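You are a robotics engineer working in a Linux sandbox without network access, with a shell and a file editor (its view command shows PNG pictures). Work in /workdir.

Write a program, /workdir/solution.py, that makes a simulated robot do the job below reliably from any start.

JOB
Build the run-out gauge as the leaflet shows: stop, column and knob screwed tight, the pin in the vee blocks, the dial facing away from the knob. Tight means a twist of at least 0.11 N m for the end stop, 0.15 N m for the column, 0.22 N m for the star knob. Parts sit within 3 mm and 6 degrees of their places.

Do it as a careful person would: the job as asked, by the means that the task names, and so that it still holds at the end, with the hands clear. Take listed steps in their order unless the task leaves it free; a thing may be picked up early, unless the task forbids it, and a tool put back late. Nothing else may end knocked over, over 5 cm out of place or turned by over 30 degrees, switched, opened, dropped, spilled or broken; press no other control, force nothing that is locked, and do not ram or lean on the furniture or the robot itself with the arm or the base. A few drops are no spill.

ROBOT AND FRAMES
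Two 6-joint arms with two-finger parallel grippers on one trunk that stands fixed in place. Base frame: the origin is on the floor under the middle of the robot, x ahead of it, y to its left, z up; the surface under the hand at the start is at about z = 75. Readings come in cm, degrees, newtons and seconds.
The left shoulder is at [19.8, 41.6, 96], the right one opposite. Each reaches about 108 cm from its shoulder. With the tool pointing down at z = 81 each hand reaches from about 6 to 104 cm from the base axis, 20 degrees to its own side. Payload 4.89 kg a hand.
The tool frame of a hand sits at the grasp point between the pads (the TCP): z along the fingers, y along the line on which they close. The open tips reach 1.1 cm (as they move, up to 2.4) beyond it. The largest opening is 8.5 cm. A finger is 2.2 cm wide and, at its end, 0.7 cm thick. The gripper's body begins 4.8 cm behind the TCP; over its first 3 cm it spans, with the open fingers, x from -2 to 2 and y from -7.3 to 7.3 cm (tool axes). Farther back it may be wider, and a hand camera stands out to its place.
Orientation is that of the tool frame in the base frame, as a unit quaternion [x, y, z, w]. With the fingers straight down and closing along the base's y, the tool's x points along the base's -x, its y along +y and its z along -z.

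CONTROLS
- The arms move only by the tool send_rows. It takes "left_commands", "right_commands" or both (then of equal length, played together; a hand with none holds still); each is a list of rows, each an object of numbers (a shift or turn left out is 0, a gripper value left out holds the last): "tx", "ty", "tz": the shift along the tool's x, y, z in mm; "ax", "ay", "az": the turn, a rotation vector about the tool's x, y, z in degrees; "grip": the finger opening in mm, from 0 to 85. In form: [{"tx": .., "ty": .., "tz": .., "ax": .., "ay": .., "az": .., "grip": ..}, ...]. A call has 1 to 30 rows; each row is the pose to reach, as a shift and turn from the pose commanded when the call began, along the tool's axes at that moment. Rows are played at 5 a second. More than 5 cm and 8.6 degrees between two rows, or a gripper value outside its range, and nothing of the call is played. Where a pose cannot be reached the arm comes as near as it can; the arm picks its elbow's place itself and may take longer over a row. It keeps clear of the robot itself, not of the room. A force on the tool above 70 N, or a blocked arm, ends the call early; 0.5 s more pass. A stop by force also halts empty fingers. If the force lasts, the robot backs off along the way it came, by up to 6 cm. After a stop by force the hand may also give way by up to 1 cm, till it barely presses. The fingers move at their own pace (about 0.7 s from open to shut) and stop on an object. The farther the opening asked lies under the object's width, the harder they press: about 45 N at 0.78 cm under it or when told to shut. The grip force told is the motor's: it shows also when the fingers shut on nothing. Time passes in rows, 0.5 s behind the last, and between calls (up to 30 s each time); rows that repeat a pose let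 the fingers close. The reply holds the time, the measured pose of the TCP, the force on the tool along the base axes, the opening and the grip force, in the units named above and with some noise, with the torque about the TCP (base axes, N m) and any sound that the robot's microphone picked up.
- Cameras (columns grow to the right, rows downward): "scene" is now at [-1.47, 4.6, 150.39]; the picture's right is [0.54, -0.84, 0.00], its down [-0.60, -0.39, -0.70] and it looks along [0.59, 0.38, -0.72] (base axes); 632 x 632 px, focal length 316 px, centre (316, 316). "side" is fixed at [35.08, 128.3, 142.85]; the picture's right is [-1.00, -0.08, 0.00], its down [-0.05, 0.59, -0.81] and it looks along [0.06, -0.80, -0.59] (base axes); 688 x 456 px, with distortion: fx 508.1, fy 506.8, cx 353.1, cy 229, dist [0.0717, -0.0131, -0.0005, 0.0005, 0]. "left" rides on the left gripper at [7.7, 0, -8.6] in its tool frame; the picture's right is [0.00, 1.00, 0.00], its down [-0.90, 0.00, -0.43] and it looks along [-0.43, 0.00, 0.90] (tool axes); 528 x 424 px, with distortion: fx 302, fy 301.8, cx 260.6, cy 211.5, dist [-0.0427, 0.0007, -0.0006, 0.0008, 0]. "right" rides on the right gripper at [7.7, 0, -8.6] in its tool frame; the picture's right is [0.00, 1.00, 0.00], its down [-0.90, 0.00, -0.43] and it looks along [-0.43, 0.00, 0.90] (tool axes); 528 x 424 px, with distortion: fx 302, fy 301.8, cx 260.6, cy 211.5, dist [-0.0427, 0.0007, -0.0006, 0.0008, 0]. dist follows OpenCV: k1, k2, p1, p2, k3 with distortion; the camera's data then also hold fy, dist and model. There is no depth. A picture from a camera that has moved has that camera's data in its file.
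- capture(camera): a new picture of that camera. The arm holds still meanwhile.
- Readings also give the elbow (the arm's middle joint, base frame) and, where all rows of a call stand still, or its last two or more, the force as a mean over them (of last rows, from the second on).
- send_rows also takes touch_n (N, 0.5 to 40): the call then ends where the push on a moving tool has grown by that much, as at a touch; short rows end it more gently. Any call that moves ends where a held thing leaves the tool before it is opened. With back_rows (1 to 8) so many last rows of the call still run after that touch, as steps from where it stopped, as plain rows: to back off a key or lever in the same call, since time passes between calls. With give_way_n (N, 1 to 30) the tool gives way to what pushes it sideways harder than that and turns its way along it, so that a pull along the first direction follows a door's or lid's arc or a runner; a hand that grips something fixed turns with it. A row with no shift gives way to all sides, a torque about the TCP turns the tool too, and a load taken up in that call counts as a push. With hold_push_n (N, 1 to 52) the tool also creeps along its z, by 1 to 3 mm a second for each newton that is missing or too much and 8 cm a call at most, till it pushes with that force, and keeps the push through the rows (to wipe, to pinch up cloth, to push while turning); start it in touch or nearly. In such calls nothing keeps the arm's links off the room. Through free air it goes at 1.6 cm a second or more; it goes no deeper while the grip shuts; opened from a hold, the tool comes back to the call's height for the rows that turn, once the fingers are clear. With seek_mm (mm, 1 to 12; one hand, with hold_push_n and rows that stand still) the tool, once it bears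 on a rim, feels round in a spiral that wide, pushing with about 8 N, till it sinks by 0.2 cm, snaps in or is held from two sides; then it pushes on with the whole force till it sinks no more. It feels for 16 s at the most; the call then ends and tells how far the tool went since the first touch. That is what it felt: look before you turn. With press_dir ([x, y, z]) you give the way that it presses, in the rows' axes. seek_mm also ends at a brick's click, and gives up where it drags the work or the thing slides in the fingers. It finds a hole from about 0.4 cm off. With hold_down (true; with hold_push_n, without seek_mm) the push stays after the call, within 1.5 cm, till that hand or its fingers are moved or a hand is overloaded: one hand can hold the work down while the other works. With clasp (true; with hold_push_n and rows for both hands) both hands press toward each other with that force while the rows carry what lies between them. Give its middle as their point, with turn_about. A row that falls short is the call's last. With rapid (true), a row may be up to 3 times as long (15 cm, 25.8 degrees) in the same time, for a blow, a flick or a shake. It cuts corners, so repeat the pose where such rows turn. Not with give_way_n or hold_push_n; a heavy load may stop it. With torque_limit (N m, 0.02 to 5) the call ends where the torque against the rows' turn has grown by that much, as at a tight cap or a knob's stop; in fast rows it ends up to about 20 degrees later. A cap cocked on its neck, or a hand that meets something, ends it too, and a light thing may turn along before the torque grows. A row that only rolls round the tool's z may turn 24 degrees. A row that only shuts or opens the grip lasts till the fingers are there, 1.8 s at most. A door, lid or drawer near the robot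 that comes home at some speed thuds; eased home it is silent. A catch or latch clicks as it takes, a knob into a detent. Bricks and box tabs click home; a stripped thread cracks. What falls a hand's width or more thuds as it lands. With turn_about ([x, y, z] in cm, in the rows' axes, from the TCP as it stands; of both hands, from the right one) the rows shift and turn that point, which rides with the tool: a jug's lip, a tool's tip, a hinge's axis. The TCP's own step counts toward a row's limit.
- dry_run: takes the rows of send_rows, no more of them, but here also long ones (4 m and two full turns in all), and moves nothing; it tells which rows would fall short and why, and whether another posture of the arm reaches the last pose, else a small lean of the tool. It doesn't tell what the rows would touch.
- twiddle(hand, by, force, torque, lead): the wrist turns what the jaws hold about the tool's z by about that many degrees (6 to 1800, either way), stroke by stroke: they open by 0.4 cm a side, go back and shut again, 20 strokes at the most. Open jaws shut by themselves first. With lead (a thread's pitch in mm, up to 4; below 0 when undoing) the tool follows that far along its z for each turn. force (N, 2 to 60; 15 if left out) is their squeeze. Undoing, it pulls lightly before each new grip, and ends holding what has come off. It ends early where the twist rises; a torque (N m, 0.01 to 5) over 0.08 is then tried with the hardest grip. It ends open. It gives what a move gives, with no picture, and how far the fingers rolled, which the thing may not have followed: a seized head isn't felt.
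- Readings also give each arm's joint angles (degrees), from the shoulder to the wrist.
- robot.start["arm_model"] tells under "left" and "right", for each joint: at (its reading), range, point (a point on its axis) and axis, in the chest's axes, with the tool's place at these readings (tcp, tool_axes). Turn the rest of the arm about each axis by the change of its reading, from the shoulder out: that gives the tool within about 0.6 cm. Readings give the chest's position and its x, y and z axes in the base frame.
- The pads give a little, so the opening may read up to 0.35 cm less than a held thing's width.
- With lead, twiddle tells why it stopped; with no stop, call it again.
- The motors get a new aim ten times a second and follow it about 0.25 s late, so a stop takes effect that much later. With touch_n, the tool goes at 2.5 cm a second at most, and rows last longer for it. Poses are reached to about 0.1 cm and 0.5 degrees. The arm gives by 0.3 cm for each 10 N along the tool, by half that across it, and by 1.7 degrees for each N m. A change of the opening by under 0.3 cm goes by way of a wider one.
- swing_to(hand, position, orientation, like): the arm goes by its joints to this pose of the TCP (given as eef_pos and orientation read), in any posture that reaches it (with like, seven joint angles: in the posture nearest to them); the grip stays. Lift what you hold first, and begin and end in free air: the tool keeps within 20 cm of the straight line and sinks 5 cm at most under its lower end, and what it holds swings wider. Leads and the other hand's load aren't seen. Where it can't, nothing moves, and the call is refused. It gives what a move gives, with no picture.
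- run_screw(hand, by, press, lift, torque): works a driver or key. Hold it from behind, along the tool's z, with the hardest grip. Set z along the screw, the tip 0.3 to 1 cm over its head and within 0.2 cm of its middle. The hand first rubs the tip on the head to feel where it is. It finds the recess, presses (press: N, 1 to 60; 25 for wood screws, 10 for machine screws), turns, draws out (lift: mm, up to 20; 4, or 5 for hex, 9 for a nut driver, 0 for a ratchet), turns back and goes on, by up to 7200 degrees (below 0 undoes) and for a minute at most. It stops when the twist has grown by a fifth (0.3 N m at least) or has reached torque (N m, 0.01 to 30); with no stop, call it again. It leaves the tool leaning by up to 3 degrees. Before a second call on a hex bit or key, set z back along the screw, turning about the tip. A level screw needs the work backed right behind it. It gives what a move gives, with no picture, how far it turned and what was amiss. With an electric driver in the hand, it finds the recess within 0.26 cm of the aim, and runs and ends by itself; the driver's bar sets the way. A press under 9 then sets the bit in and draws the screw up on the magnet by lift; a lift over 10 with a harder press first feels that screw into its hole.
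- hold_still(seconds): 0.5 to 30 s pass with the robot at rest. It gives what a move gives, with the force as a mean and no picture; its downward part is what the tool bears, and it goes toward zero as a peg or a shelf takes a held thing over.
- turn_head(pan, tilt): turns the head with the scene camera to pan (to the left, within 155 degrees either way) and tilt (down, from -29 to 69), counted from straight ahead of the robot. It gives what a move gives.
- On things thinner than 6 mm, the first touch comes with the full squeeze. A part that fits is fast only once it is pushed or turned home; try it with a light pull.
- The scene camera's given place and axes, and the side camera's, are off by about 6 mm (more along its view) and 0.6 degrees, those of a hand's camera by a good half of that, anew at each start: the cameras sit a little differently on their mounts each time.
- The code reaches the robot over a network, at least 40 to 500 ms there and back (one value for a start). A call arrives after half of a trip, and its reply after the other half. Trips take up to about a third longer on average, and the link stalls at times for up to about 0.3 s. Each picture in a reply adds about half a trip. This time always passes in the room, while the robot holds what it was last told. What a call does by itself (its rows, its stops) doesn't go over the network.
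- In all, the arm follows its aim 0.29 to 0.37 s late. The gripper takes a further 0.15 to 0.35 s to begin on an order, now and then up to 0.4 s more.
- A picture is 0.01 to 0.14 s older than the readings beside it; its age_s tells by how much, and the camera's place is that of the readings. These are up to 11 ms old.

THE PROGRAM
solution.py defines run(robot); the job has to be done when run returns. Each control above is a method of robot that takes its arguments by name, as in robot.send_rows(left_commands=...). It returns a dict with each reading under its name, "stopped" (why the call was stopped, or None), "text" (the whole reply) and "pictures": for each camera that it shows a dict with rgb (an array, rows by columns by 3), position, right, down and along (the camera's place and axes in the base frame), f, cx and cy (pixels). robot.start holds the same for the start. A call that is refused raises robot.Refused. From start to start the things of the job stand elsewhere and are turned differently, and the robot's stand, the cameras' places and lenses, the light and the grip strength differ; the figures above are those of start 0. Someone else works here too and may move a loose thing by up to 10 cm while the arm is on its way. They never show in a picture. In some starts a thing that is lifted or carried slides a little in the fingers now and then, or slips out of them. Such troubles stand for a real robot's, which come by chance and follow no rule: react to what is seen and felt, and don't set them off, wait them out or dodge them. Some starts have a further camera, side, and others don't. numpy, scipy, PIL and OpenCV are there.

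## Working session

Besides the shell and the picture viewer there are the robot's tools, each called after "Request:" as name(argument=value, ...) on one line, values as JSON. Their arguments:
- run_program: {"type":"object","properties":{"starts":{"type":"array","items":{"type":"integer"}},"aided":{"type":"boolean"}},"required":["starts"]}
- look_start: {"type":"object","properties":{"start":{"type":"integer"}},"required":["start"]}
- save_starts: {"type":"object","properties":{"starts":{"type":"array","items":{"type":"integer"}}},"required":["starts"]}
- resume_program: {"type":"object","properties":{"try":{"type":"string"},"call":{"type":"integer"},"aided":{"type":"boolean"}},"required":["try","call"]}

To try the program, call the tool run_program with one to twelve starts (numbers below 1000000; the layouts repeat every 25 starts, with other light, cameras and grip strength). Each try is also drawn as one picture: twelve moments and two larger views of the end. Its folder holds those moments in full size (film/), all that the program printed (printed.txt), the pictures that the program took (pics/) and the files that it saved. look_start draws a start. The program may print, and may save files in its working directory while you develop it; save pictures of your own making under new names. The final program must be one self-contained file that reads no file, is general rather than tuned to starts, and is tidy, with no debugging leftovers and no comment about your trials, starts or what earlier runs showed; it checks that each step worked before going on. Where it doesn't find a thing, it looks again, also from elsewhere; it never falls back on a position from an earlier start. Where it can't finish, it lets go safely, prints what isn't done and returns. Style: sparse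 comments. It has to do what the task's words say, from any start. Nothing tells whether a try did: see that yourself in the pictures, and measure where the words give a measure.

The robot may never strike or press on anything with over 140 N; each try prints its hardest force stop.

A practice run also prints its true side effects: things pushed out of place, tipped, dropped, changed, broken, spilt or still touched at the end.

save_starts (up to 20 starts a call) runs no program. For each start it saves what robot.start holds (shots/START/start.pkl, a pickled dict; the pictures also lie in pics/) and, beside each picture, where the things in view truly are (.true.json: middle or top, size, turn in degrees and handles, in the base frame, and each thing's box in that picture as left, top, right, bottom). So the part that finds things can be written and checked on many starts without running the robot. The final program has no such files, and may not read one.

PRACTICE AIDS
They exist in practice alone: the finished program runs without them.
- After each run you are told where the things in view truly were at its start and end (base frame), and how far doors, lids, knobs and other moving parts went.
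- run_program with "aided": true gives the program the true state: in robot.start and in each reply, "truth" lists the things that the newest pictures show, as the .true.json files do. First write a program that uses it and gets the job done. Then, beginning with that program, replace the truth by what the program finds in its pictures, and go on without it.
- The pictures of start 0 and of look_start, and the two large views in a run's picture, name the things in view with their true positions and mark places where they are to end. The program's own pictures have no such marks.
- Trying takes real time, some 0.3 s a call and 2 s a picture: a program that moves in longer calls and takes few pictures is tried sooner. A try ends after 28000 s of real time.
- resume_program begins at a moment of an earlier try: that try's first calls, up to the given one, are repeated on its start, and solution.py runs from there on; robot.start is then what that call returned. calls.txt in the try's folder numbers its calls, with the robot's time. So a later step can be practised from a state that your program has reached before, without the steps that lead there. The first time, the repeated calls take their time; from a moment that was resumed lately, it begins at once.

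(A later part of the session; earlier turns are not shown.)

Request:
run_program(starts=[8,4,6,11,16,19,22,23], aided=true)

```text
start 8: the program ran to its end; ended at 1613 s after 500 calls; force stops 0; side effects: none; picture: runs/021_start8/film.png
truly, at the start (base frame, cm): gauge base middle [53.5, 45.6, 76.8], turned 93.0 degrees; vee block middle [52.8, 69.8, 77.1], turned 9.0 degrees; vee block middle [43.2, 69.7, 77.1], turned 15.0 degrees; setting pin middle [41.4, 58.9, 75.6], turned 16.0 degrees; guide rod middle [52.3, 14.7, 79.6], turned -88.0 degrees; thick spacer middle [41.3, 36.8, 75.7], turned -146.0 degrees; thin spacer middle [40.2, 47.7, 75.5], turned 89.0 degrees; gauge arm middle [56.5, 81.1, 75.6], turned -92.0 degrees; washer middle [52.4, 9.9, 80.4], turned -88.0 degrees; stem bush middle [45.4, 1.0, 76.0], turned 85.0 degrees; dial indicator middle [72.1, 18.0, 76.1], turned -56.0 degrees; end stop middle [56.9, 58.9, 77.1], turned -164.0 degrees; column middle [62.2, 60.4, 79.1], turned -146.0 degrees; star knob middle [57.8, 25.1, 76.3], turned -5.0 degrees; parts holder middle [52.5, 9.2, 77.6], turned -88.0 degrees; outer plate middle [61.0, 97.4, 77.0], turned 0.0 degrees
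truly, at the end (base frame, cm): gauge base middle [53.5, 45.6, 76.8], turned 93.0 degrees; vee block middle [58.2, 47.5, 78.4], turned 94.0 degrees; vee block middle [58.4, 44.1, 78.4], turned -87.0 degrees; setting pin middle [63.7, 42.1, 75.6], turned 19.0 degrees; guide rod middle [47.5, 45.3, 80.5], turned -54.0 degrees; thick spacer middle [41.3, 36.8, 75.7], turned -146.0 degrees; thin spacer middle [40.2, 47.7, 75.5], turned 89.0 degrees; gauge arm middle [56.5, 81.1, 75.6], turned -92.0 degrees; washer middle [52.4, 10.0, 80.4], turned -88.0 degrees; stem bush middle [45.4, 1.0, 76.0], turned 85.0 degrees; dial indicator middle [72.1, 18.0, 76.1], turned -56.0 degrees; end stop middle [58.5, 42.4, 79.6], turned 171.0 degrees; column middle [51.8, 45.5, 81.7], turned -132.0 degrees; star knob middle [57.8, 25.1, 76.3], turned -5.0 degrees
Not done: setting pin, thick spacer, thin spacer, gauge arm, washer, star knob, stem bush, dial indicator

start 4: the program ran to its end; ended at 1633 s after 602 calls; force stops 0; side effects: none; picture: runs/021_start4/film.png
truly, at the start (base frame, cm): gauge base middle [39.7, 46.4, 76.8], turned -95.0 degrees; vee block middle [35.7, 78.7, 77.1], turned 9.0 degrees; vee block middle [23.5, 75.8, 77.1], turned 0.0 degrees; setting pin middle [45.3, 75.2, 75.6], turned -16.0 degrees; guide rod middle [45.2, 25.5, 79.6], turned -85.0 degrees; thick spacer middle [28.6, 26.5, 75.7], turned 72.0 degrees; thin spacer middle [60.9, 24.8, 75.5], turned -33.0 degrees; gauge arm middle [59.3, 75.8, 75.6], turned -119.0 degrees; washer middle [45.6, 20.7, 80.4], turned -85.0 degrees; stem bush middle [55.5, 27.9, 76.0], turned -77.0 degrees; dial indicator middle [29.7, 18.5, 75.8], turned 118.0 degrees;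 end stop middle [26.3, 57.1, 77.1], turned 155.0 degrees; column middle [47.8, 64.1, 79.1], turned 12.0 degrees; star knob middle [26.0, 47.4, 76.3], turned 17.0 degrees; parts holder middle [45.6, 20.1, 77.6], turned -85.0 degrees; outer plate middle [51.0, 107.4, 77.0], turned 0.0 degrees
truly, at the end (base frame, cm): gauge base middle [39.7, 46.4, 76.8], turned -95.0 degrees; vee block middle [35.1, 48.5, 78.4], turned 85.0 degrees; vee block middle [34.8, 45.2, 78.4], turned -95.0 degrees; setting pin middle [34.9, 46.7, 80.5], turned -7.0 degrees; guide rod middle [45.7, 45.9, 80.6], turned -52.0 degrees; thick spacer middle [41.4, 46.3, 81.3], turned 111.0 degrees; thin spacer middle [41.4, 46.2, 82.5], turned -22.0 degrees; gauge arm middle [40.3, 46.3, 83.6], turned 86.0 degrees; washer middle [41.5, 46.2, 84.4], turned -47.0 degrees; stem bush middle [35.0, 46.7, 84.0], turned -39.0 degrees; dial indicator middle [29.7, 18.5, 75.8], turned 118.0 degrees; end stop middle [35.3, 50.3, 79.6], turned 146.0 degrees; column middle [41.4, 46.3, 81.7], turned -4.0 degrees; star knob middle [41.4, 46.3, 85.9], turned -36.0 degrees
Not done: dial indicator

start 6: the program ran to its end; ended at 1692 s after 607 calls; force stops 0; side effects: none; picture: runs/021_start6/film.png
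truly, at the start (base frame, cm): gauge base middle [70.2, -9.4, 76.8], turned -141.0 degrees; vee block middle [82.2, 19.5, 77.1], turned -83.0 degrees; vee block middle [79.8, 12.7, 77.1], turned -37.0 degrees; setting pin middle [90.6, 8.0, 75.6], turned -84.0 degrees; guide rod middle [51.6, -25.7, 79.6], turned -125.0 degrees; thick spacer middle [41.1, -5.0, 75.7], turned -102.0 degrees; thin spacer middle [57.1, -18.7, 75.5], turned 132.0 degrees; gauge arm middle [76.4, 25.0, 75.6], turned 135.0 degrees; washer middle [48.8, -29.6, 80.4], turned -125.0 degrees; stem bush middle [64.4, -27.6, 76.0], turned 18.0 degrees; dial indicator middle [40.3, -22.1, 75.8], turned -49.0 degrees; end stop middle [62.2, 9.3, 77.1], turned -175.0 degrees; column middle [97.7, 19.2, 79.1], turned -111.0 degrees; star knob middle [69.3, 10.2, 76.3], turned 24.0 degrees; parts holder middle [48.4, -30.2, 77.6], turned -125.0 degrees; leaflet middle [95.0, -17.5, 88.3], turned -131.0 degrees
truly, at the end (base frame, cm): gauge base middle [70.2, -9.4, 76.8], turned -141.0 degrees; vee block middle [65.8, -6.7, 78.4], turned -141.0 degrees; vee block middle [68.5, -4.5, 78.4], turned -141.0 degrees; setting pin middle [67.1, -5.7, 80.5], turned -51.0 degrees; guide rod middle [73.9, -14.1, 80.5], turned -129.0 degrees; thick spacer middle [71.3, -10.7, 81.3], turned -93.0 degrees; thin spacer middle [71.3, -10.7, 82.5], turned 87.0 degrees; gauge arm middle [70.6, -9.9, 83.6], turned -141.0 degrees; washer middle [71.3, -10.7, 84.4], turned -89.0 degrees; stem bush middle [67.2, -5.6, 84.0], turned 19.0 degrees; dial indicator middle [67.2, -5.6, 85.7], turned -142.0 degrees; end stop middle [69.9, -3.5, 79.6], turned -175.0 degrees; column middle [71.3, -10.7, 81.7], turned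 -127.0 degrees; star knob middle [71.3, -10.7, 85.9], turned -38.0 degrees
The gauge is built.

start 11: the program ran to its end; ended at 1460 s after 554 calls; force stops 0; side effects: none; picture: runs/021_start11/film.png
truly, at the start (base frame, cm): gauge base middle [67.8, -4.3, 76.8], turned -162.0 degrees; vee block middle [80.7, 6.9, 77.1], turned -40.0 degrees; vee block middle [85.5, 20.8, 77.1], turned -9.0 degrees; setting pin middle [76.2, 8.2, 75.6], turned -54.0 degrees; guide rod middle [57.7, -27.3, 79.6], turned -129.0 degrees; thick spacer middle [39.2, -17.9, 75.7], turned -10.0 degrees; thin spacer middle [63.5, -40.3, 75.5], turned -38.0 degrees; gauge arm middle [96.3, 1.5, 75.6], turned 132.0 degrees; washer middle [54.7, -31.0, 80.4], turned -129.0 degrees; stem bush middle [47.3, -24.2, 76.0], turned 19.0 degrees; dial indicator middle [69.1, -28.2, 75.8], turned -131.0 degrees; end stop middle [51.8, -18.1, 77.1], turned 135.0 degrees; column middle [83.9, -13.3, 79.1], turned -175.0 degrees; star knob middle [55.8, -13.5, 76.3], turned -8.0 degrees; parts holder middle [54.2, -31.6, 77.6], turned -129.0 degrees; leaflet middle [93.6, -31.9, 88.3], turned -141.0 degrees
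truly, at the end (base frame, cm): gauge base middle [67.8, -4.3, 76.8], turned -162.0 degrees; vee block middle [64.7, -0.2, 78.4], turned 17.0 degrees; vee block middle [67.9, 0.8, 78.4], turned 17.0 degrees; setting pin middle [66.2, 0.2, 80.5], turned -73.0 degrees; guide rod middle [69.7, -10.0, 80.6], turned -119.0 degrees; thick spacer middle [68.4, -5.9, 81.3], turned 9.0 degrees; thin spacer middle [68.4, -5.9, 82.5], turned -163.0 degrees; gauge arm middle [68.0, -4.8, 83.6], turned -161.0 degrees; washer middle [68.4, -5.9, 84.4], turned -89.0 degrees; stem bush middle [66.3, 0.3, 84.0], turned 34.0 degrees; dial indicator middle [66.4, 0.3, 85.7], turned -163.0 degrees; end stop middle [69.7, 1.4, 79.6], turned 156.0 degrees; column middle [68.4, -5.9, 81.7], turned 168.0 degrees; star knob middle [68.4, -5.9, 85.9], turned -49.0 degrees
The gauge is built.

start 16: the program ran to its end; ended at 1424 s after 445 calls; force stops 0; side effects: none; picture: runs/021_start16/film.png
truly, at the start (base frame, cm): gauge base middle [43.5, 33.3, 76.8], turned -125.0 degrees; vee block middle [41.2, 57.7, 77.1], turned -28.0 degrees; vee block middle [44.1, 66.9, 77.1], turned -33.0 degrees; setting pin middle [54.6, 66.4, 75.6], turned -23.0 degrees; guide rod middle [54.9, 12.9, 79.6], turned -99.0 degrees; thick spacer middle [38.2, 14.9, 75.7], turned 165.0 degrees; thin spacer middle [46.5, 0.5, 75.5], turned -156.0 degrees; gauge arm middle [33.9, 62.8, 75.6], turned -161.0 degrees; washer middle [54.2, 8.1, 80.4], turned -99.0 degrees; stem bush middle [32.0, 0.9, 76.0], turned -168.0 degrees; dial indicator middle [63.4, 31.5, 75.8], turned 126.0 degrees; end stop middle [49.7, 50.3, 77.1], turned -168.0 degrees; column middle [60.4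, 54.7, 79.1], turned 80.0 degrees; star knob middle [69.3, 9.6, 76.3], turned -82.0 degrees; parts holder middle [54.1, 7.4, 77.6], turned -99.0 degrees
truly, at the end (base frame, cm): gauge base middle [43.5, 33.3, 76.8], turned -125.0 degrees; vee block middle [40.5, 37.4, 78.4], turned 55.0 degrees; vee block middle [38.6, 34.7, 78.4], turned -125.0 degrees; setting pin middle [39.5, 35.9, 80.5], turned 145.0 degrees; guide rod middle [48.4, 29.9, 80.5], turned -80.0 degrees; thick spacer middle [44.9, 32.4, 81.3], turned -172.0 degrees; thin spacer middle [44.9, 32.4, 82.5], turned -136.0 degrees; gauge arm middle [44.0, 33.0, 83.6], turned -125.0 degrees; washer middle [45.0, 32.4, 84.4], turned 133.0 degrees; stem bush middle [39.6, 36.1, 84.0], turned 88.0 degrees; dial indicator middle [39.6, 36.0, 85.7], turned -125.0 degrees; end stop middle [41.6, 38.9, 79.6], turned -168.0 degrees; column middle [44.9, 32.3, 81.7], turned 86.0 degrees; star knob middle [44.9, 32.4, 85.9], turned -113.0 degrees
The gauge is built.

start 19: the program ran to its end; ended at 1378 s after 491 calls; force stops 0; side effects: none; picture: runs/021_start19/film.png
truly, at the start (base frame, cm): gauge base middle [72.2, -10.0, 76.8], turned -145.0 degrees; vee block middle [74.5, 18.9, 77.1], turned -7.0 degrees; vee block middle [90.0, 24.9, 77.1], turned -35.0 degrees; setting pin middle [75.1, 11.5, 75.6], turned -70.0 degrees; guide rod middle [54.6, -25.4, 79.6], turned -116.0 degrees; thick spacer middle [35.9, -9.5, 75.7], turned -166.0 degrees; thin spacer middle [60.4, -43.2, 75.5], turned 17.0 degrees; gauge arm middle [83.0, 3.9, 75.6], turned 93.0 degrees; washer middle [52.5, -29.7, 80.4], turned -116.0 degrees; stem bush middle [59.2, -20.2, 76.0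], turned -124.0 degrees; dial indicator middle [36.6, -22.0, 75.8], turned -11.0 degrees; end stop middle [66.6, 2.5, 77.1], turned 110.0 degrees; column middle [67.7, 21.2, 79.1], turned -179.0 degrees; star knob middle [52.8, -0.6, 76.3], turned -3.0 degrees; leaflet middle [84.5, -31.5, 88.3], turned -139.0 degrees; parts holder middle [52.2, -30.3, 77.6], turned -116.0 degrees
truly, at the end (base frame, cm): gauge base middle [72.2, -10.0, 76.8], turned -145.0 degrees; vee block middle [48.8, -12.6, 76.8], turned 29.0 degrees; vee block middle [70.8, -5.2, 78.4], turned -145.0 degrees; setting pin middle [73.9, 14.9, 75.6], turned -70.0 degrees; guide rod middle [75.6, -14.9, 80.5], turned 53.0 degrees; thick spacer middle [35.9, -9.5, 75.7], turned -166.0 degrees; thin spacer middle [60.4, -43.2, 75.5], turned 17.0 degrees; gauge arm middle [83.0, 3.9, 75.6], turned 93.0 degrees; washer middle [52.5, -29.7, 80.4], turned -117.0 degrees; stem bush middle [59.2, -20.2, 76.0], turned -124.0 degrees; dial indicator middle [36.6, -22.0, 75.8], turned -11.0 degrees; end stop middle [72.3, -4.1, 79.6], turned 112.0 degrees; column middle [73.1, -11.4, 81.7], turned 155.0 degrees; star knob middle [52.8, -0.6, 76.3], turned -3.0 degrees
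Not done: vee block, setting pin, thick spacer, thin spacer, gauge arm, washer, star knob, stem bush, dial indicator

start 22: the program ran to its end; ended at 1435 s after 484 calls; force stops 0; side effects: none; picture: runs/021_start22/film.png
truly, at the start (base frame, cm): gauge base middle [55.0, 32.2, 76.8], turned 4.0 degrees; vee block middle [37.2, 47.9, 77.1], turned -26.0 degrees; vee block middle [38.0, 65.7, 77.1], turned -4.0 degrees; setting pin middle [41.9, 62.7, 75.6], turned -26.0 degrees; guide rod middle [47.8, 14.6, 79.6], turned -51.0 degrees; thick spacer middle [37.2, 29.0, 75.7], turned 113.0 degrees; thin spacer middle [69.8, 21.6, 75.5], turned -52.0 degrees; gauge arm middle [72.2, 65.1, 75.6], turned -100.0 degrees; washer middle [50.8, 10.9, 80.4], turned -51.0 degrees; stem bush middle [43.5, 33.9, 76.0], turned 171.0 degrees; dial indicator middle [80.8, 7.3, 75.8], turned -57.0 degrees; end stop middle [49.4, 70.7, 77.1], turned -100.0 degrees; column middle [53.9, 51.1, 79.1], turned 124.0 degrees; star knob middle [46.0, -4.6, 76.3], turned 31.0 degrees; parts holder middle [51.2, 10.3, 77.6], turned -51.0 degrees
truly, at the end (base frame, cm): gauge base middle [55.0, 32.2, 76.8], turned 4.0 degrees; vee block middle [53.5, 27.3, 78.4], turned 4.0 degrees; vee block middle [56.9, 27.5, 78.4], turned 4.0 degrees; setting pin middle [55.2, 27.4, 80.5], turned 94.0 degrees; guide rod middle [54.6, 38.2, 80.6], turned 60.0 degrees; thick spacer middle [54.9, 33.8, 81.3], turned 158.0 degrees; thin spacer middle [54.8, 33.8, 82.5], turned -49.0 degrees; gauge arm middle [54.9, 32.8, 83.6], turned 4.0 degrees; washer middle [54.8, 33.9, 84.4], turned -53.0 degrees; stem bush middle [55.3, 27.4, 84.0], turned 159.0 degrees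; dial indicator middle [55.2, 27.4, 85.7], turned 4.0 degrees; end stop middle [51.8, 27.1, 79.6], turned -149.0 degrees; column middle [54.8, 33.9, 81.7], turned 94.0 degrees; star knob middle [54.8, 33.9, 85.9], turned -146.0 degrees
The gauge is built.

start 23: the program ran to its end; ended at 670 s after 299 calls; force stops 0; side effects: none; picture: runs/021_start23/film.png
truly, at the start (base frame, cm): gauge base middle [45.1, 44.1, 76.8], turned 66.0 degrees; vee block middle [40.5, 58.3, 77.1], turned 10.0 degrees; vee block middle [48.4, 74.1, 77.1], turned 3.0 degrees; setting pin middle [54.3, 61.9, 75.6], turned 1.0 degrees; guide rod middle [57.7, 17.3, 79.6], turned -85.0 degrees; thick spacer middle [27.1, 8.6, 75.7], turned -73.0 degrees; thin spacer middle [42.6, 17.1, 75.5], turned -61.0 degrees; gauge arm middle [27.9, 61.3, 75.6], turned -150.0 degrees; washer middle [58.1, 12.5, 80.4], turned -85.0 degrees; stem bush middle [42.5, 30.7, 76.0], turned -50.0 degrees; dial indicator middle [35.4, 21.5, 75.8], turned -24.0 degrees; end stop middle [39.1, 64.1, 77.1], turned 112.0 degrees; column middle [47.9, 28.6, 79.1], turned 112.0 degrees; star knob middle [61.5, 44.7, 76.3], turned -34.0 degrees; parts holder middle [58.1, 11.8, 77.6], turned -85.0 degrees; leaflet middle [78.5, 33.4, 88.3], turned -86.0 degrees
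truly, at the end (base frame, cm): gauge base middle [44.6, 43.7, 76.8], turned 66.0 degrees; vee block middle [40.5, 58.3, 77.1], turned 10.0 degrees; vee block middle [48.4, 74.1, 77.1], turned 3.0 degrees; setting pin middle [54.3, 61.9, 75.6], turned 1.0 degrees; guide rod middle [57.7, 17.3, 79.6], turned -85.0 degrees; thick spacer middle [27.1, 8.6, 75.7], turned -73.0 degrees; thin spacer middle [42.6, 17.1, 75.5], turned -61.0 degrees; gauge arm middle [27.9, 61.3, 75.6], turned -150.0 degrees; washer middle [58.1, 12.5, 80.4], turned -85.0 degrees; stem bush middle [42.5, 30.7, 76.0], turned -50.0 degrees; dial indicator middle [35.4, 21.5, 75.8], turned -24.0 degrees; end stop middle [47.5, 38.5, 79.6], turned 75.0 degrees; column middle [43.0, 44.4, 82.1], turned 85.0 degrees; star knob middle [61.5, 44.7, 76.3], turned -34.0 degrees
Not done: column, guide rod, vee block, vee block, setting pin, thick spacer, thin spacer, gauge arm, washer, star knob, stem bush, dial indicator
```

```bash
cd /workdir; for s in 8 4 6 11 16 19 22 23; do echo "== $s"; grep ">>>" runs/021_start$s/log.txt | grep -v "is in place" | sed 's/; the commanded.*//' | cut -c1-170; done
```

```text
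== 8
 141    564 >>> INJECTED drop guide rod (52.46 32.34 89.58 y-176.0 t179.8)
 141    564 >>> With the guide rod: the held thing left the tool.
 208    704 >>> INJECTED drop vee block (57.63 55.19 85.04 y154.8 t179.9)
 208    704 >>> With the vee block: the held thing left the tool.
 251    794 >>> INJECTED drop setting pin (57.85 46.91 86.95 y99.1 t166.0)
 251    794 >>> With the setting pin: the held thing left the tool.
 266    886 >>> With the setting pin: it is no longer where it was.
 275    932 >>> With the setting pin: it is no longer where it was.
 289   1021 >>> With the setting pin: it is no longer where it was.
 315   1073 >>> With the setting pin: the fingers shut on nothing.
 364   1189 >>> With the setting pin: the fingers shut on nothing.
 443   1403 >>> With the setting pin: the fingers shut on nothing.
 476   1498 >>> With the setting pin: it is no longer where it was.
 499   1604 >>> With the setting pin: it is no longer where it was.
 499   1604 >>> Stopped: the setting pin could not be found.
 500   1613 >>> Not done: setting pin, thick spacer, thin spacer, gauge arm, washer, star knob, stem bush, dial indicator
== 4
 265    751 >>> INJECTED drop thin spacer (48.59 42.35 88.66 y-163.4 t179.5)
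 265    751 >>> With the thin spacer: the held thing left the tool.
 326    870 >>> INJECTED drop gauge arm (47.13 53.73 87.49 y168.1 t179.8)
 326    870 >>> With the gauge arm: the held thing left the tool.
 339    894 >>> With the gauge arm: the fingers met something.
 456   1278 >>> With the dial indicator: the arm fell short.
 472   1318 >>> With the dial indicator: the arm fell short.
 488   1356 >>> With the dial indicator: the arm fell short.
 504   1393 >>> With the dial indicator: the arm fell short.
 520   1430 >>> With the dial indicator: the arm fell short.
 536   1469 >>> With the dial indicator: the arm fell short.
 552   1507 >>> With the dial indicator: the arm fell short.
 568   1544 >>> With the dial indicator: the arm fell short.
 584   1582 >>> With the dial indicator: the arm fell short.
 600   1619 >>> With the dial indicator: the arm fell short.
 600   1619 >>> Stopped: the dial indicator could not be found.
 602   1633 >>> Not done: dial indicator
== 6
 199    668 >>> INJECTED drop guide rod (63.89 -20.74 89.48 y137.7 t179.5)
 199    668 >>> With the guide rod: the held thing left the tool.
 378   1058 >>> With the gauge arm: the fingers shut on nothing.
 418   1137 >>> INJECTED drop washer (68.71 -13.60 90.06 y155.6 t179.9)
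 418   1137 >>> With the washer: the held thing left the tool.
 515   1504 >>> With the stem bush: it would not go in.
 607   1692 >>> The gauge is built.
== 11
  88    206 >>> INJECTED drop end stop (64.97 -6.39 85.63 y-163.9 t180.0)
  88    206 >>> With the end stop: the held thing left the tool.
 168    553 >>> INJECTED drop guide rod (63.25 -21.69 89.75 y-169.3 t179.7)
 168    553 >>> With the guide rod: the held thing left the tool.
 291    781 >>> INJECTED drop setting pin (76.12 8.09 82.00 y-143.5 t165.1)
 291    781 >>> With the setting pin: the held thing left the tool.
 356    912 >>> INJECTED drop thin spacer (67.99 -29.88 83.27 y176.5 t179.8)
 356    912 >>> With the thin spacer: the held thing left the tool.
 554   1460 >>> The gauge is built.
== 16
 297    895 >>> INJECTED drop washer (53.91 12.72 85.58 y172.8 t179.7)
 297    895 >>> With the washer: the held thing left the tool.
 362   1196 >>> With the stem bush: the fingers shut on nothing.
 445   1424 >>> The gauge is built.
== 19
 126    517 >>> INJECTED drop guide rod (62.06 -22.75 89.83 y-176.3 t179.7)
 126    517 >>> With the guide rod: the held thing left the tool.
 243    758 >>> INJECTED drop vee block (73.30 8.43 83.52 y-170.2 t179.9)
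 243    758 >>> With the vee block: the held thing left the tool.
 286    868 >>> With the vee block: it would not go in.
 313    930 >>> With the vee block: the grasp failed.
 329    961 >>> With the vee block: the grasp failed.
 344    992 >>> With the vee block: the grasp failed.
 433   1257 >>> With the vee block: the grasp failed.
 449   1288 >>> With the vee block: the grasp failed.
 464   1318 >>> With the vee block: the grasp failed.
 490   1369 >>> With the vee block: the grasp failed.
 490   1369 >>> Stopped: the vee block could not be found.
 491   1378 >>> Not done: vee block, setting pin, thick spacer, thin spacer, gauge arm, washer, star knob, stem bush, dial indicator
== 22
 140    522 >>> INJECTED drop guide rod (54.59 38.14 95.79 y-161.6 t179.9)
 140    522 >>> With the guide rod: the held thing left the tool.
 206    669 >>> INJECTED drop vee block (53.73 46.18 88.99 y-179.3 t179.8)
 206    669 >>> With the vee block: the held thing left the tool.
 425   1291 >>> INJECTED drop dial indicator (83.00 19.13 94.37 y-130.5 t179.8)
 425   1291 >>> With the dial indicator: the held thing left the tool.
 484   1435 >>> The gauge is built.
== 23
  82    180 >>> INJECTED drop end stop (40.10 62.85 86.04 y-137.3 t180.0)
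  82    180 >>> With the end stop: the held thing left the tool.
 123    355 >>> INJECTED drop column (43.48 44.86 85.18 y-144.3 t179.8)
 123    355 >>> With the column: the held thing left the tool.
 124    358 >>> Setting down the column: stopped in row 6 (left hand): the held thing left the tool
 146    396 >>> With the column: it is no longer held right.
 147    398 >>> Setting down the column: stopped in row 8 (left hand): the held thing left the tool
 165    431 >>> With the column: it is no longer held right.
 166    434 >>> Setting down the column: stopped in row 8 (left hand): the held thing left the tool
 184    465 >>> With the column: it is no longer held right.
 185    467 >>> Setting down the column: stopped in row 5 (left hand): the held thing left the tool
 204    500 >>> With the column: it is no longer held right.
 205    502 >>> Setting down the column: stopped in row 8 (left hand): the held thing left the tool
 215    520 >>> With the column: it is no longer where it was.
 236    556 >>> With the column: it is no longer held right.
 237    558 >>> Setting down the column: stopped in row 5 (left hand): the held thing left the tool
 255    589 >>> With the column: it is no longer held right.
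 256    591 >>> Setting down the column: stopped in row 5 (left hand): the held thing left the tool
 276    626 >>> With the column: it is no longer held right.
 277    628 >>> Setting down the column: stopped in row 4 (left hand): the held thing left the tool
 296    661 >>> With the column: it is no longer held right.
 297    663 >>> Setting down the column: stopped in row 4 (left hand): the held thing left the tool
 298    664 >>> Stopped: the column could not be found.
 299    670 >>> Not done: column, guide rod, vee block, vee block, setting pin, thick spacer, thin spacer, gauge arm, washer, star knob, stem bush, dial indicator
```

```bash
cd /workdir && awk '/PART dial/{f=1} f' runs/021_start4/log.txt | cut -c1-330 | head -24; sed -n '452,458p' runs/021_start4/calls.txt | cut -c1-300
```

```text
 444   1248 ==== PART dial indicator (28.09 17.71 75.00 y122.5 t0.0) seat (35.73 46.56 87.38 y-95.3 t90.0) cpu 196
 444   1248   plan right grip 0 tilt 30 (27.83 17.54 77.59 y32.5 t150.0) seat (35.55 47.14 87.38 y-50.3 t90.0)
 449   1269   view 79 right (35.37 34.39 101.51 y-110.9 t170.5)
 452   1272   view 80 right (33.86 41.77 90.47 y-110.9 t170.5)
 455   1276   view 81 right (37.53 44.33 90.76 y-161.0 t170.6)
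 456   1278 >>> With the dial indicator: the arm fell short.
 459   1284   view 82 right (28.69 16.59 87.59 y-70.2 t177.5)
 462   1289   view 83 right (26.81 16.89 87.84 y-150.5 t177.3)
 462   1289   sweep dial indicator [82, 83] ['0.39 (28.06 17.94 75.00 y115.7 t0.0)', '0.33 (28.21 17.73 76.60 y-60.6 t180.0)', '0.28 (28.06 17.95 75.00 y-71.6 t0.0)']
 462   1289   inspect dial indicator [28.09 17.71 75.  ] True (28.06 17.94 75.00 y115.7 t0.0)
 462   1289   plan right grip 0 tilt 30 (27.78 17.80 77.59 y25.7 t150.0) seat (35.55 47.14 87.38 y-50.3 t90.0)
 465   1309   view 84 right (35.05 34.78 101.38 y-110.8 t170.8)
 468   1312   view 85 right (33.90 41.52 90.75 y-110.8 t170.3)
 471   1316   view 86 right (37.58 44.33 90.66 y-160.7 t170.6)
 472   1318 >>> With the dial indicator: the arm fell short.
 475   1324   view 87 right (28.72 16.87 87.69 y-70.2 t177.6)
 478   1329   view 88 right (26.75 17.30 87.75 y-149.8 t177.3)
 478   1329   sweep dial indicator [87, 88] ['0.41 (28.09 17.92 75.00 y116.0 t0.0)', '0.36 (28.12 17.84 76.60 y-62.8 t180.0)', '0.28 (28.08 17.94 75.00 y-70.8 t0.0)']
 478   1329   inspect dial indicator [28.06 17.94 75.  ] True (28.09 17.92 75.00 y116.0 t0.0)
 478   1329   plan right grip 0 tilt 30 (27.81 17.78 77.59 y26.0 t150.0) seat (35.55 47.14 87.38 y-50.3 t90.0)
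 481   1347   view 89 right (35.26 34.20 101.41 y-111.1 t170.6)
 484   1350   view 90 right (33.68 41.90 90.79 y-111.1 t170.6)
 487   1354   view 91 right (37.63 44.43 90.65 y-160.7 t170.3)
 488   1356 >>> With the dial indicator: the arm fell short.
452 1272.4 s capture
453 1275.1 s send_rows
454 1276.2 s hold_still
455 1276.3 s capture
456 1278.0 s send_rows
457 1283.0 s send_rows
458 1284.1 s hold_still
```

```bash
cd /workdir && awk '/INJECTED drop column/{f=1} f' runs/021_start23/log.txt | cut -c1-250 | head -36; echo; awk '/INJECTED drop vee/{f=1} f' runs/021_start19/log.txt | grep -v "  view" | cut -c1-250 | head -50
```

```text
 123    355 >>> INJECTED drop column (43.48 44.86 85.18 y-144.3 t179.8)
 123    355 >>> With the column: the held thing left the tool.
 124    358     send_rows {} | row 6 (left): the held thing left the tool | pos [49.94, 40.95, 88.17] F [0.3, 0.5, 0.0] M [0.0, -0.03, 0.0] gap 0.0
 124    358 >>> Setting down the column: stopped in row 6 (left hand): the held thing left the tool; the commanded pose is now the measured one.
 128    363   view 28 left (48.98 40.29 90.22 y-140.8 t177.5)
 131    367   view 29 left (49.30 41.93 90.19 y138.7 t177.8)
 131    367   sweep column [28, 29] ['0.35 (44.77 42.90 77.50 y-13.9 t0.0)', '0.33 (44.77 42.91 77.50 y46.0 t0.0)', '0.18 (51.36 32.94 76.20 y-106.3 t90.0)']
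 131    367   inspect column [49.94 40.95 88.17] True (44.77 42.90 77.50 y-13.9 t0.0)
 131    367   plan left grip 0 tilt 0 (44.77 42.90 81.49 y136.1 t180.0) seat (43.52 44.89 77.46 y50.5 t0.0)
 134    377   view 30 left (44.80 43.02 90.28 y135.9 t179.6)
 134    377   nearby column r 1.2 score 0.49 0.49 (44.77 42.90 77.50 y-13.9 t0.0) -> (44.85 42.90 77.50 y47.0 t0.0) TRUE c[44.8, 42.9, 82.1] z[78.0, 86.3] y46 t0 d[ 0.05  0.   -0.45]
 134    377   plan left grip 0 tilt 0 (44.85 42.90 81.49 y137.0 t180.0) seat (43.52 44.89 77.46 y110.5 t0.0)
 136    382     send_rows {'touch_n': 8} |  | pos [44.96, 42.78, 81.9] F [0.1, 0.7, 1.1] M [-0.02, 0.02, 0.01] gap 3.86
 142    390   took column gap 2.39 F [ 0.7  0.3 -0.2] grip 33.7
 146    396   view 31 left (43.78 44.41 85.27 y-159.8 t178.9)
 146    396 >>> With the column: it is no longer held right.
 147    398     send_rows {} | row 8 (left): the held thing left the tool | pos [49.91, 41.39, 88.97] F [-1.3, -0.5, 0.2] M [0.01, -0.03, 0.01] gap 0.0
 147    398 >>> Setting down the column: stopped in row 8 (left hand): the held thing left the tool; the commanded pose is now the measured one.
 151    404   view 32 left (49.08 40.55 90.28 y-140.7 t177.6)
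 154    408   view 33 left (49.22 42.18 90.21 y139.2 t177.2)
 154    408   sweep column [32, 33] ['0.35 (43.86 44.46 77.50 y66.7 t0.0)', '0.35 (43.86 44.46 77.50 y6.3 t0.0)', '0.15 (43.82 43.70 78.70 y-94.2 t90.0)']
 154    408   inspect column [49.91 41.39 88.97] True (43.86 44.46 77.50 y66.7 t0.0)
 154    408   plan left grip 0 tilt 0 (43.86 44.46 81.49 y156.7 t180.0) seat (43.52 44.89 77.46 y110.5 t0.0)
 157    417   view 34 left (43.78 44.48 90.22 y156.6 t179.7)
 157    417   nearby column r 1.2 score 0.52 0.52 (43.86 44.46 77.50 y66.7 t0.0) -> (43.95 44.46 77.50 y69.0 t0.0) TRUE c[43.9, 44.4, 82.1] z[78.0, 86.3] y69 t0 d[ 0.05  0.06 -0.45]
 157    417   plan left grip 0 tilt 0 (43.95 44.46 81.49 y159.0 t180.0) seat (43.52 44.89 77.46 y110.5 t0.0)
 159    423     send_rows {'touch_n': 8} |  | pos [43.97, 44.5, 81.92] F [0.4, -0.9, -0.4] M [0.02, -0.02, 0.05] gap 3.78
 161    426   took column gap 2.42 F [-1.4 -1.7  1.1] grip 33.7
 165    431   view 35 left (43.74 44.47 85.19 y-159.6 t179.2)
 165    431 >>> With the column: it is no longer held right.
 166    434     send_rows {} | row 8 (left): the held thing left the tool | pos [49.37, 41.62, 89.1] F [-1.0, 0.1, 0.7] M [-0.03, -0.11, 0.0] gap 0.01
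 166    434 >>> Setting down the column: stopped in row 8 (left hand): the held thing left the tool; the commanded pose is now the measured one.
 170    439   view 36 left (48.34 40.91 90.22 y-140.5 t177.7)
 173    443   view 37 left (48.48 42.49 90.18 y139.6 t177.7)
 173    443   sweep column [36, 37] ['0.32 (43.55 44.42 77.50 y68.0 t0.0)', '0.31 (43.53 44.66 77.50 y9.1 t0.0)', '0.13 (47.76 34.39 78.70 y-123.7 t90.0)']
 173    443   inspect column [49.37 41.62 89.1 ] True (43.55 44.42 77.50 y68.0 t0.0)

 243    758 >>> INJECTED drop vee block (73.30 8.43 83.52 y-170.2 t179.9)
 243    758 >>> With the vee block: the held thing left the tool.
 250    769   sweep vee block [52, 53] ['0.23 (73.72 9.28 75.00 y18.9 t0.0)', '0.18 (67.97 -6.82 77.50 y35.5 t0.0)', '0.16 (75.83 7.68 75.50 y-64.6 t90.0)']
 250    769   nearby setting pin r 1 score 0.13 0.13 (75.11 11.47 75.60 y19.4 t90.0) -> (74.84 11.73 75.60 y-70.2 t90.0) TRUE c[73.9, 14.9, 75.6] z[74.9, 76.3] y-70 t90 d[ 0.94 -3.17  0.  ]
 250    769   inspect vee block [71.47  1.73 88.51] True (73.72 9.28 75.00 y18.9 t0.0)
 250    769   plan left grip 1 tilt 0 (73.72 9.28 79.62 y108.9 t180.0) seat (67.98 -7.00 76.32 y34.7 t0.0)
 253    776   nearby vee block r 1.2 score 0.43 0.43 (73.72 9.28 75.00 y18.9 t0.0) -> (73.68 9.21 75.00 y19.9 t0.0) TRUE c[73.8, 8.9, 76.8] z[75.0, 78.6] y20 t90 d[-0.12  0.31  0.3 ]
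 253    776   plan left grip 1 tilt 0 (73.68 9.21 79.62 y109.9 t180.0) seat (67.98 -7.00 76.32 y34.7 t0.0)
 255    782     send_rows {'touch_n': 8} |  | pos [73.76, 9.18, 80.1] F [0.0, 0.8, -0.5] M [0.01, -0.01, 0.01] gap 2.46
 257    785   took vee block gap 0.97 F [ 0.6 -0.9  0.1] grip 25.0
 261    791   load [0. 0. 0.] turn 0.0 gap 0.97 score 0.07 TRUE c[68.1, -7.2, 81.7] z[79.9, 83.5] y35 t90 d[-0.16  0.23  0.32]
 261    791   base score 0.49 exposure 0.48 True
 265    798     send_rows {'touch_n': 3.5} | row 7 (left): TOUCH | pos [67.94, -6.97, 82.16] F [0.1, -0.1, 0.0] M [-0.02, 0.01, -0.01] gap 0.97
 265    798   lowered (67.93 -6.96 77.50 y35.0 t0.0) short 1.18
 266    816     send_rows {'seek_mm': 4, 'hold_push_n': 8, 'press_dir': [-0.0, -0.0, 1.0]} |  | pos [66.77, -6.5, 82.12] F [1.0, -2.3, 7.1] M [-0.15, -0.1, 0.04] gap 0.97
 266    816       TEXT the left tool went since the first touch: [-1.18, 0.46, -0.03]
 266    816   felt 1.14
 270    820   load [0. 0. 0.] turn 0.0 gap 0.97 score 0.09 TRUE c[68.1, -7.2, 81.6] z[79.8, 83.5] y35 t91 d[-0.13  0.21  0.28]
 270    820   base score 0.43 exposure 0.47 True
 276    829     send_rows {'touch_n': 3.5} | row 7 (left): TOUCH | pos [67.97, -7.02, 82.18] F [-0.1, -0.1, 0.4] M [-0.01, -0.03, -0.05] gap 0.97
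 276    829   lowered (67.94 -6.99 77.52 y34.9 t0.4) short 1.20
 277    843     send_rows {'seek_mm': 4, 'hold_push_n': 8, 'press_dir': [-0.01, 0.0, 1.0]} |  | pos [66.86, -6.35, 82.09] F [2.8, -1.3, 7.1] M [-0.22, -0.2, 0.01] gap 0.97
 277    843       TEXT the left tool went since the first touch: [-1.11, 0.65, -0.07]
 277    843   felt 1.11
 281    847   load [0. 0. 0.] turn 0.0 gap 0.97 score 0.10 TRUE c[68.1, -7.2, 81.7] z[79.8, 83.5] y35 t91 d[-0.12  0.17  0.17]
 281    847   base score 0.45 exposure 0.47 True
 284    853     send_rows {'touch_n': 3.5} | row 7 (left): TOUCH | pos [68.01, -7.04, 82.12] F [1.1, -0.1, 0.3] M [0.0, -0.03, 0.01] gap 0.97
 284    853   lowered (67.99 -7.01 77.46 y34.7 t0.3) short 1.14
 285    867     send_rows {'seek_mm': 4, 'hold_push_n': 8, 'press_dir': [-0.01, 0.0, 1.0]} |  | pos [67.17, -6.25, 82.04] F [-1.0, -2.8, 6.7] M [-0.07, 0.08, 0.02] gap 0.97
 285    867       TEXT the left tool went since the first touch: [-0.81, 0.79, -0.06]
 285    867   felt 1.06
 286    868 >>> With the vee block: it would not go in.
 289    873   load [0. 0. 0.] turn 0.0 gap 0.97 score 0.13 TRUE c[48.0, -11.0, 78.9] z[77.1, 80.7] y30 t90 d[-0.17  0.19  0.16]
 291    877     send_rows {'touch_n': 3.5} | row 8 (left): TOUCH | pos [47.87, -10.92, 79.55] F [0.4, 0.1, -0.3] M [0.06, 0.0, 0.02] gap 0.97
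 291    877   lowered (47.86 -10.93 74.89 y30.1 t0.2) short -0.11
 295    883   nearby vee block r 0.5 score 0.49 0.49 (47.86 -10.93 75.00 y30.0 t0.0) -> (47.83 -10.87 75.00 y29.9 t0.0) TRUE c[48.0, -11.1, 76.8] z[75.0, 78.6] y30 t90 d[-0.17  0.23  0.3 ]
 304    910   sweep vee block [60, 61] ['0.24 (47.90 -10.89 75.00 y30.1 t0.0)', '0.17 (48.07 -13.57 75.50 y-57.3 t90.0)', '0.16 (51.65 -0.02 75.50 y152.0 t90.0)']
 304    910   inspect vee block [ 47.83 -10.87  75.  ] True (47.90 -10.89 75.00 y30.1 t0.0)
 304    910   plan right grip 0 tilt 0 (47.90 -10.89 79.79 y-149.9 t180.0) seat (67.98 -7.00 76.32 y34.7 t0.0)
 307    916   nearby vee block r 1.2 score 0.25 0.25 (47.90 -10.89 75.00 y30.1 t0.0) -> (48.18 -11.38 75.00 y-149.9 t0.0) TRUE c[48.0, -11.1, 76.8] z[75.0, 78.6] y30 t90 d[ 0.18 -0.28  0.3 ]
 307    916   nearby vee block r 4.0106938645110395 score 0.23 0.23 (47.90 -10.89 75.00 y30.1 t0.0) -> (47.91 -10.91 75.00 y30.0 t0.0) TRUE c[48.0, -11.1, 76.8] z[75.0, 78.6] y30 t90 d[-0.09  0.19  0.3 ]
 307    916   nearby vee block r 4.0106938645110395 score 0.23 0.23 (47.90 -10.89 75.00 y30.1 t0.0) -> (47.91 -10.91 75.00 y30.0 t0.0) TRUE c[48.0, -11.1, 76.8] z[75.0, 78.6] y30 t90 d[-0.09  0.19  0.3 ]
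 307    916   plan right grip 0 tilt 0 (48.18 -11.38 79.79 y-149.9 t180.0) seat (67.98 -7.00 76.32 y-145.3 t0.0)
 309    923     send_rows {'touch_n': 8} |  | pos [48.13, -11.37, 80.35] F [0.5, -0.8, -0.6] M [0.0, 0.02, -0.04] gap 5.02
 313    930 >>> With the vee block: the grasp failed.
 319    940   sweep vee block [63, 64] ['0.25 (48.05 -11.18 75.00 y29.9 t0.0)', '0.17 (47.15 -9.61 75.00 y30.1 t0.0)', '0.15 (51.58 0.13 75.50 y147.6 t90.0)']
 319    940   inspect vee block [ 48.18 -11.38  75.  ] True (48.05 -11.18 75.00 y29.9 t0.0)
 319    940   plan right grip 0 tilt 0 (48.05 -11.18 79.79 y-150.1 t180.0) seat (67.98 -7.00 76.32 y34.7 t0.0)
 322    946   nearby vee block r 1.2 score 0.26 0.26 (48.05 -11.18 75.00 y29.9 t0.0) -> (48.32 -11.65 75.00 y-150.1 t0.0) TRUE c[48.2, -11.4, 76.8] z[75.0, 78.6] y30 t90 d[ 0.12 -0.25  0.3 ]
 322    946   nearby vee block r 4.0106938645110395 score 0.25 0.25 (48.05 -11.18 75.00 y29.9 t0.0) -> (48.05 -11.18 75.00 y29.9 t0.0) TRUE c[48.2, -11.4, 76.8] z[75.0, 78.6] y30 t90 d[-0.15  0.22  0.3 ]
```

```bash
cd /workdir && wc -l src/* && cat src/p5*.py
```

```text
  185 src/p0_geometry.py
  189 src/p1_kinematics.py
  365 src/p2_vision.py
  163 src/p3_parts.py
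   87 src/p4_hand.py
  132 src/p5_bench.py
  300 src/p6_finder.py
  568 src/p7_fitter.py
 1989 total


# ---------------------------------------------------------------- moving about the table and looking at it

PARKED = frame((-4, -88, TABLE + 39), pointing_down(-100))
WALL = np.mgrid[-70:150:4, 0:1, 0:70:4].reshape(3, -1).T
WORK_AREA = np.mgrid[-46:32:1.5, -48:0:1.5, 0:1].reshape(3, -1).T
TABLE_DEPTH, HEADROOM = 80.0, 10.3


class Bench:
    def __init__(self, robot):
        self.rig = Rig(robot)
        self.hands = [Hand(self.rig, side) for side in SIDES]
        self.base = Thing('base', BASE, 'green')
        self.holder = Thing('parts holder', HOLDER, 'wood')
        self.leaflet = Thing('leaflet', LEAFLET, 'print', least=.05)
        self.parts = kit()
        self.edges = {}

    def part(self, name):
        return next(part for part in self.parts if part.name == name)

    def known(self, *without):
        things = [self.base, self.holder, self.leaflet] + self.parts
        return [t for t in things if t.pose is not None and t not in without]

    def loose(self):
        held = [hand.part for hand in self.hands]
        return [part for part in self.parts if not part.fitted and part not in held]

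    def cloud(self, *without):
        return np.vstack([self.wall()] + [apply(t.pose, t.shape.cloud) for t in self.known(*without)])

    def wall(self):
        """Points on the wall that the table stands against."""
        if not self.edges:
            return np.zeros((0, 3))
        (normal, offset), middle = self.edges['front'], self.leaflet.pose[:3, 3]
        return apply(frame(middle + (offset - TABLE_DEPTH - middle @ normal) * normal, rot(Z, heading(normal) + 90)), WALL)

    def seat_of(self, part):
        """The part's place, following the hole that takes it."""
        seat = self.base.pose @ part.seat
        if part.mate and part.mate[0].fitted:
            mate, hole = part.mate
            seat = shifted(seat, (apply(mate.pose, hole) - apply(self.base.pose @ mate.seat, hole)) * [1, 1, 0])
        return seat

    def hands_for(self, point):
        """The hands, the one better placed to work at this point first."""
        return sorted(self.hands, key=lambda hand: abs(level_gap(point, hand.root) - 52) + 12 * hand.parked)

    def way(self, hand, goal, opening=None):
        cloud, gap = self.cloud(hand.part), max(hand.gap, opening or 0)
        load = (hand.part.shape, hand.grasp) if hand.part else None
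        return route(hand.side, hand.pose, goal, lambda T: clearance(hand.side, T, gap, cloud, load))

    def drive(self, hand, way, opening=None):
        step, turn = (2.4, 6) if hand.part else (4.5, 8)
        stopped = hand.follow([T for stretch in way for T in paced(stretch, step, turn) + [stretch[-1]]], opening)
        if stopped or distance(hand.pose, way[-1][-1]) > 1.5:
            raise Trouble(stopped or 'the arm fell short')

    def travel(self, hand, goal, opening=None):
        """Takes a hand to a pose, with the other one parked; false where no way leads there."""
        way = self.way(hand, goal, opening)
        if way is None:
            return False
        for other in self.hands:
            if other is not hand:
                self.park(other)
        self.drive(hand, way, opening)
        return True

    def go(self, hand, goal, opening=None):
        if not self.travel(hand, goal, opening):
            raise Trouble(f'no way is clear for the {hand.side} arm')

    def park(self, hand):
        if not hand.parked:
            self.drive(hand, self.way_home(hand))
            hand.parked = True

    def way_home(self, hand):
        """The way to the parking place. A hand that is hemmed in first edges out toward more room."""
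        for _ in range(8):
            way = self.way(hand, MIRROR[hand.side] @ PARKED @ MIRROR[hand.side])
            if way:
                return way
            cloud, start = self.cloud(hand.part), hand.pose
            steps = [start[:3, :3] @ -Z, Z, *circle(1, 0, n=8), *circle(.7, .7, n=8)]
            rooms = np.array([[clearance(hand.side, shifted(start, k * step), hand.gap, cloud) for k in (1, 2, 3)] for step in steps])
            hand.line(shifted(start, 3 * steps[(2 * rooms.min(1) + rooms[:, -1]).argmax()]), .5, touch_n=8)
        raise Trouble(f'the {hand.side} arm is hemmed in')

    def park_both(self):
        for hand in self.hands:
            self.park(hand)

    def viewpoints(self, hand, target, dist, yaw=None, elevation=65, lean=0, of=None):
        """Tool poses that show the target, the nearest to the wished-for one first."""
        yaw = heading(target - hand.root) if yaw is None else yaw
        cloud, load = self.cloud(hand.part), hand.part and (hand.part.shape, hand.grasp)
        patch = target + np.r_[[.3 * Z], circle(2, .5, n=6)]
        screens = [(t.shape, inv(t.pose)) for t in self.known(hand.part, of) if t.shape.radius > 8]
        options = []
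        for turn, dip, farther in product(range(-180, 180, 15), range(25, 90, 10), (1, 1.25, 1.6)):
            R = pointing_down(yaw + turn, 90 - LENS_PITCH - dip + lean)
            eye = target - pointing_down(yaw + turn, 90 - dip)[:, 2] * dist * farther
            T = frame(eye - R @ LENS, R)
            if in_range(joints(hand.side, T)) and gripper(hand.gap if hand.part else OPEN).lowest(T) > TABLE + HEADROOM:
                hidden = np.any([shape.hides(apply(to, patch), apply(to, eye)) for shape, to in screens] or [[False]], axis=0)
                if not hidden[0]:
                    options.append((abs(turn) / 30 + abs(dip - elevation) / 12 + 4 * farther + 10 * hidden.mean(), T))
        for _, T in sorted(options, key=lambda o: o[0]):
            if clearance(hand.side, T, OPEN, cloud, load) > 2.2:
                yield T

    def look_at(self, hand, target, dist, **wishes):
        for _, T in zip(range(6), self.viewpoints(hand, target, dist, **wishes)):
            if self.travel(hand, T, None if hand.part else OPEN):
                return self.look(hand)
        return None

    def look(self, hand):
        view = hand.look()
        view.balance(apply(self.leaflet.pose, WORK_AREA), self.known())
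        return view

    def sights(self, views, *without):
        return [(view, view.depths(self.known(*without, *self.loose()))) for view in views]
```

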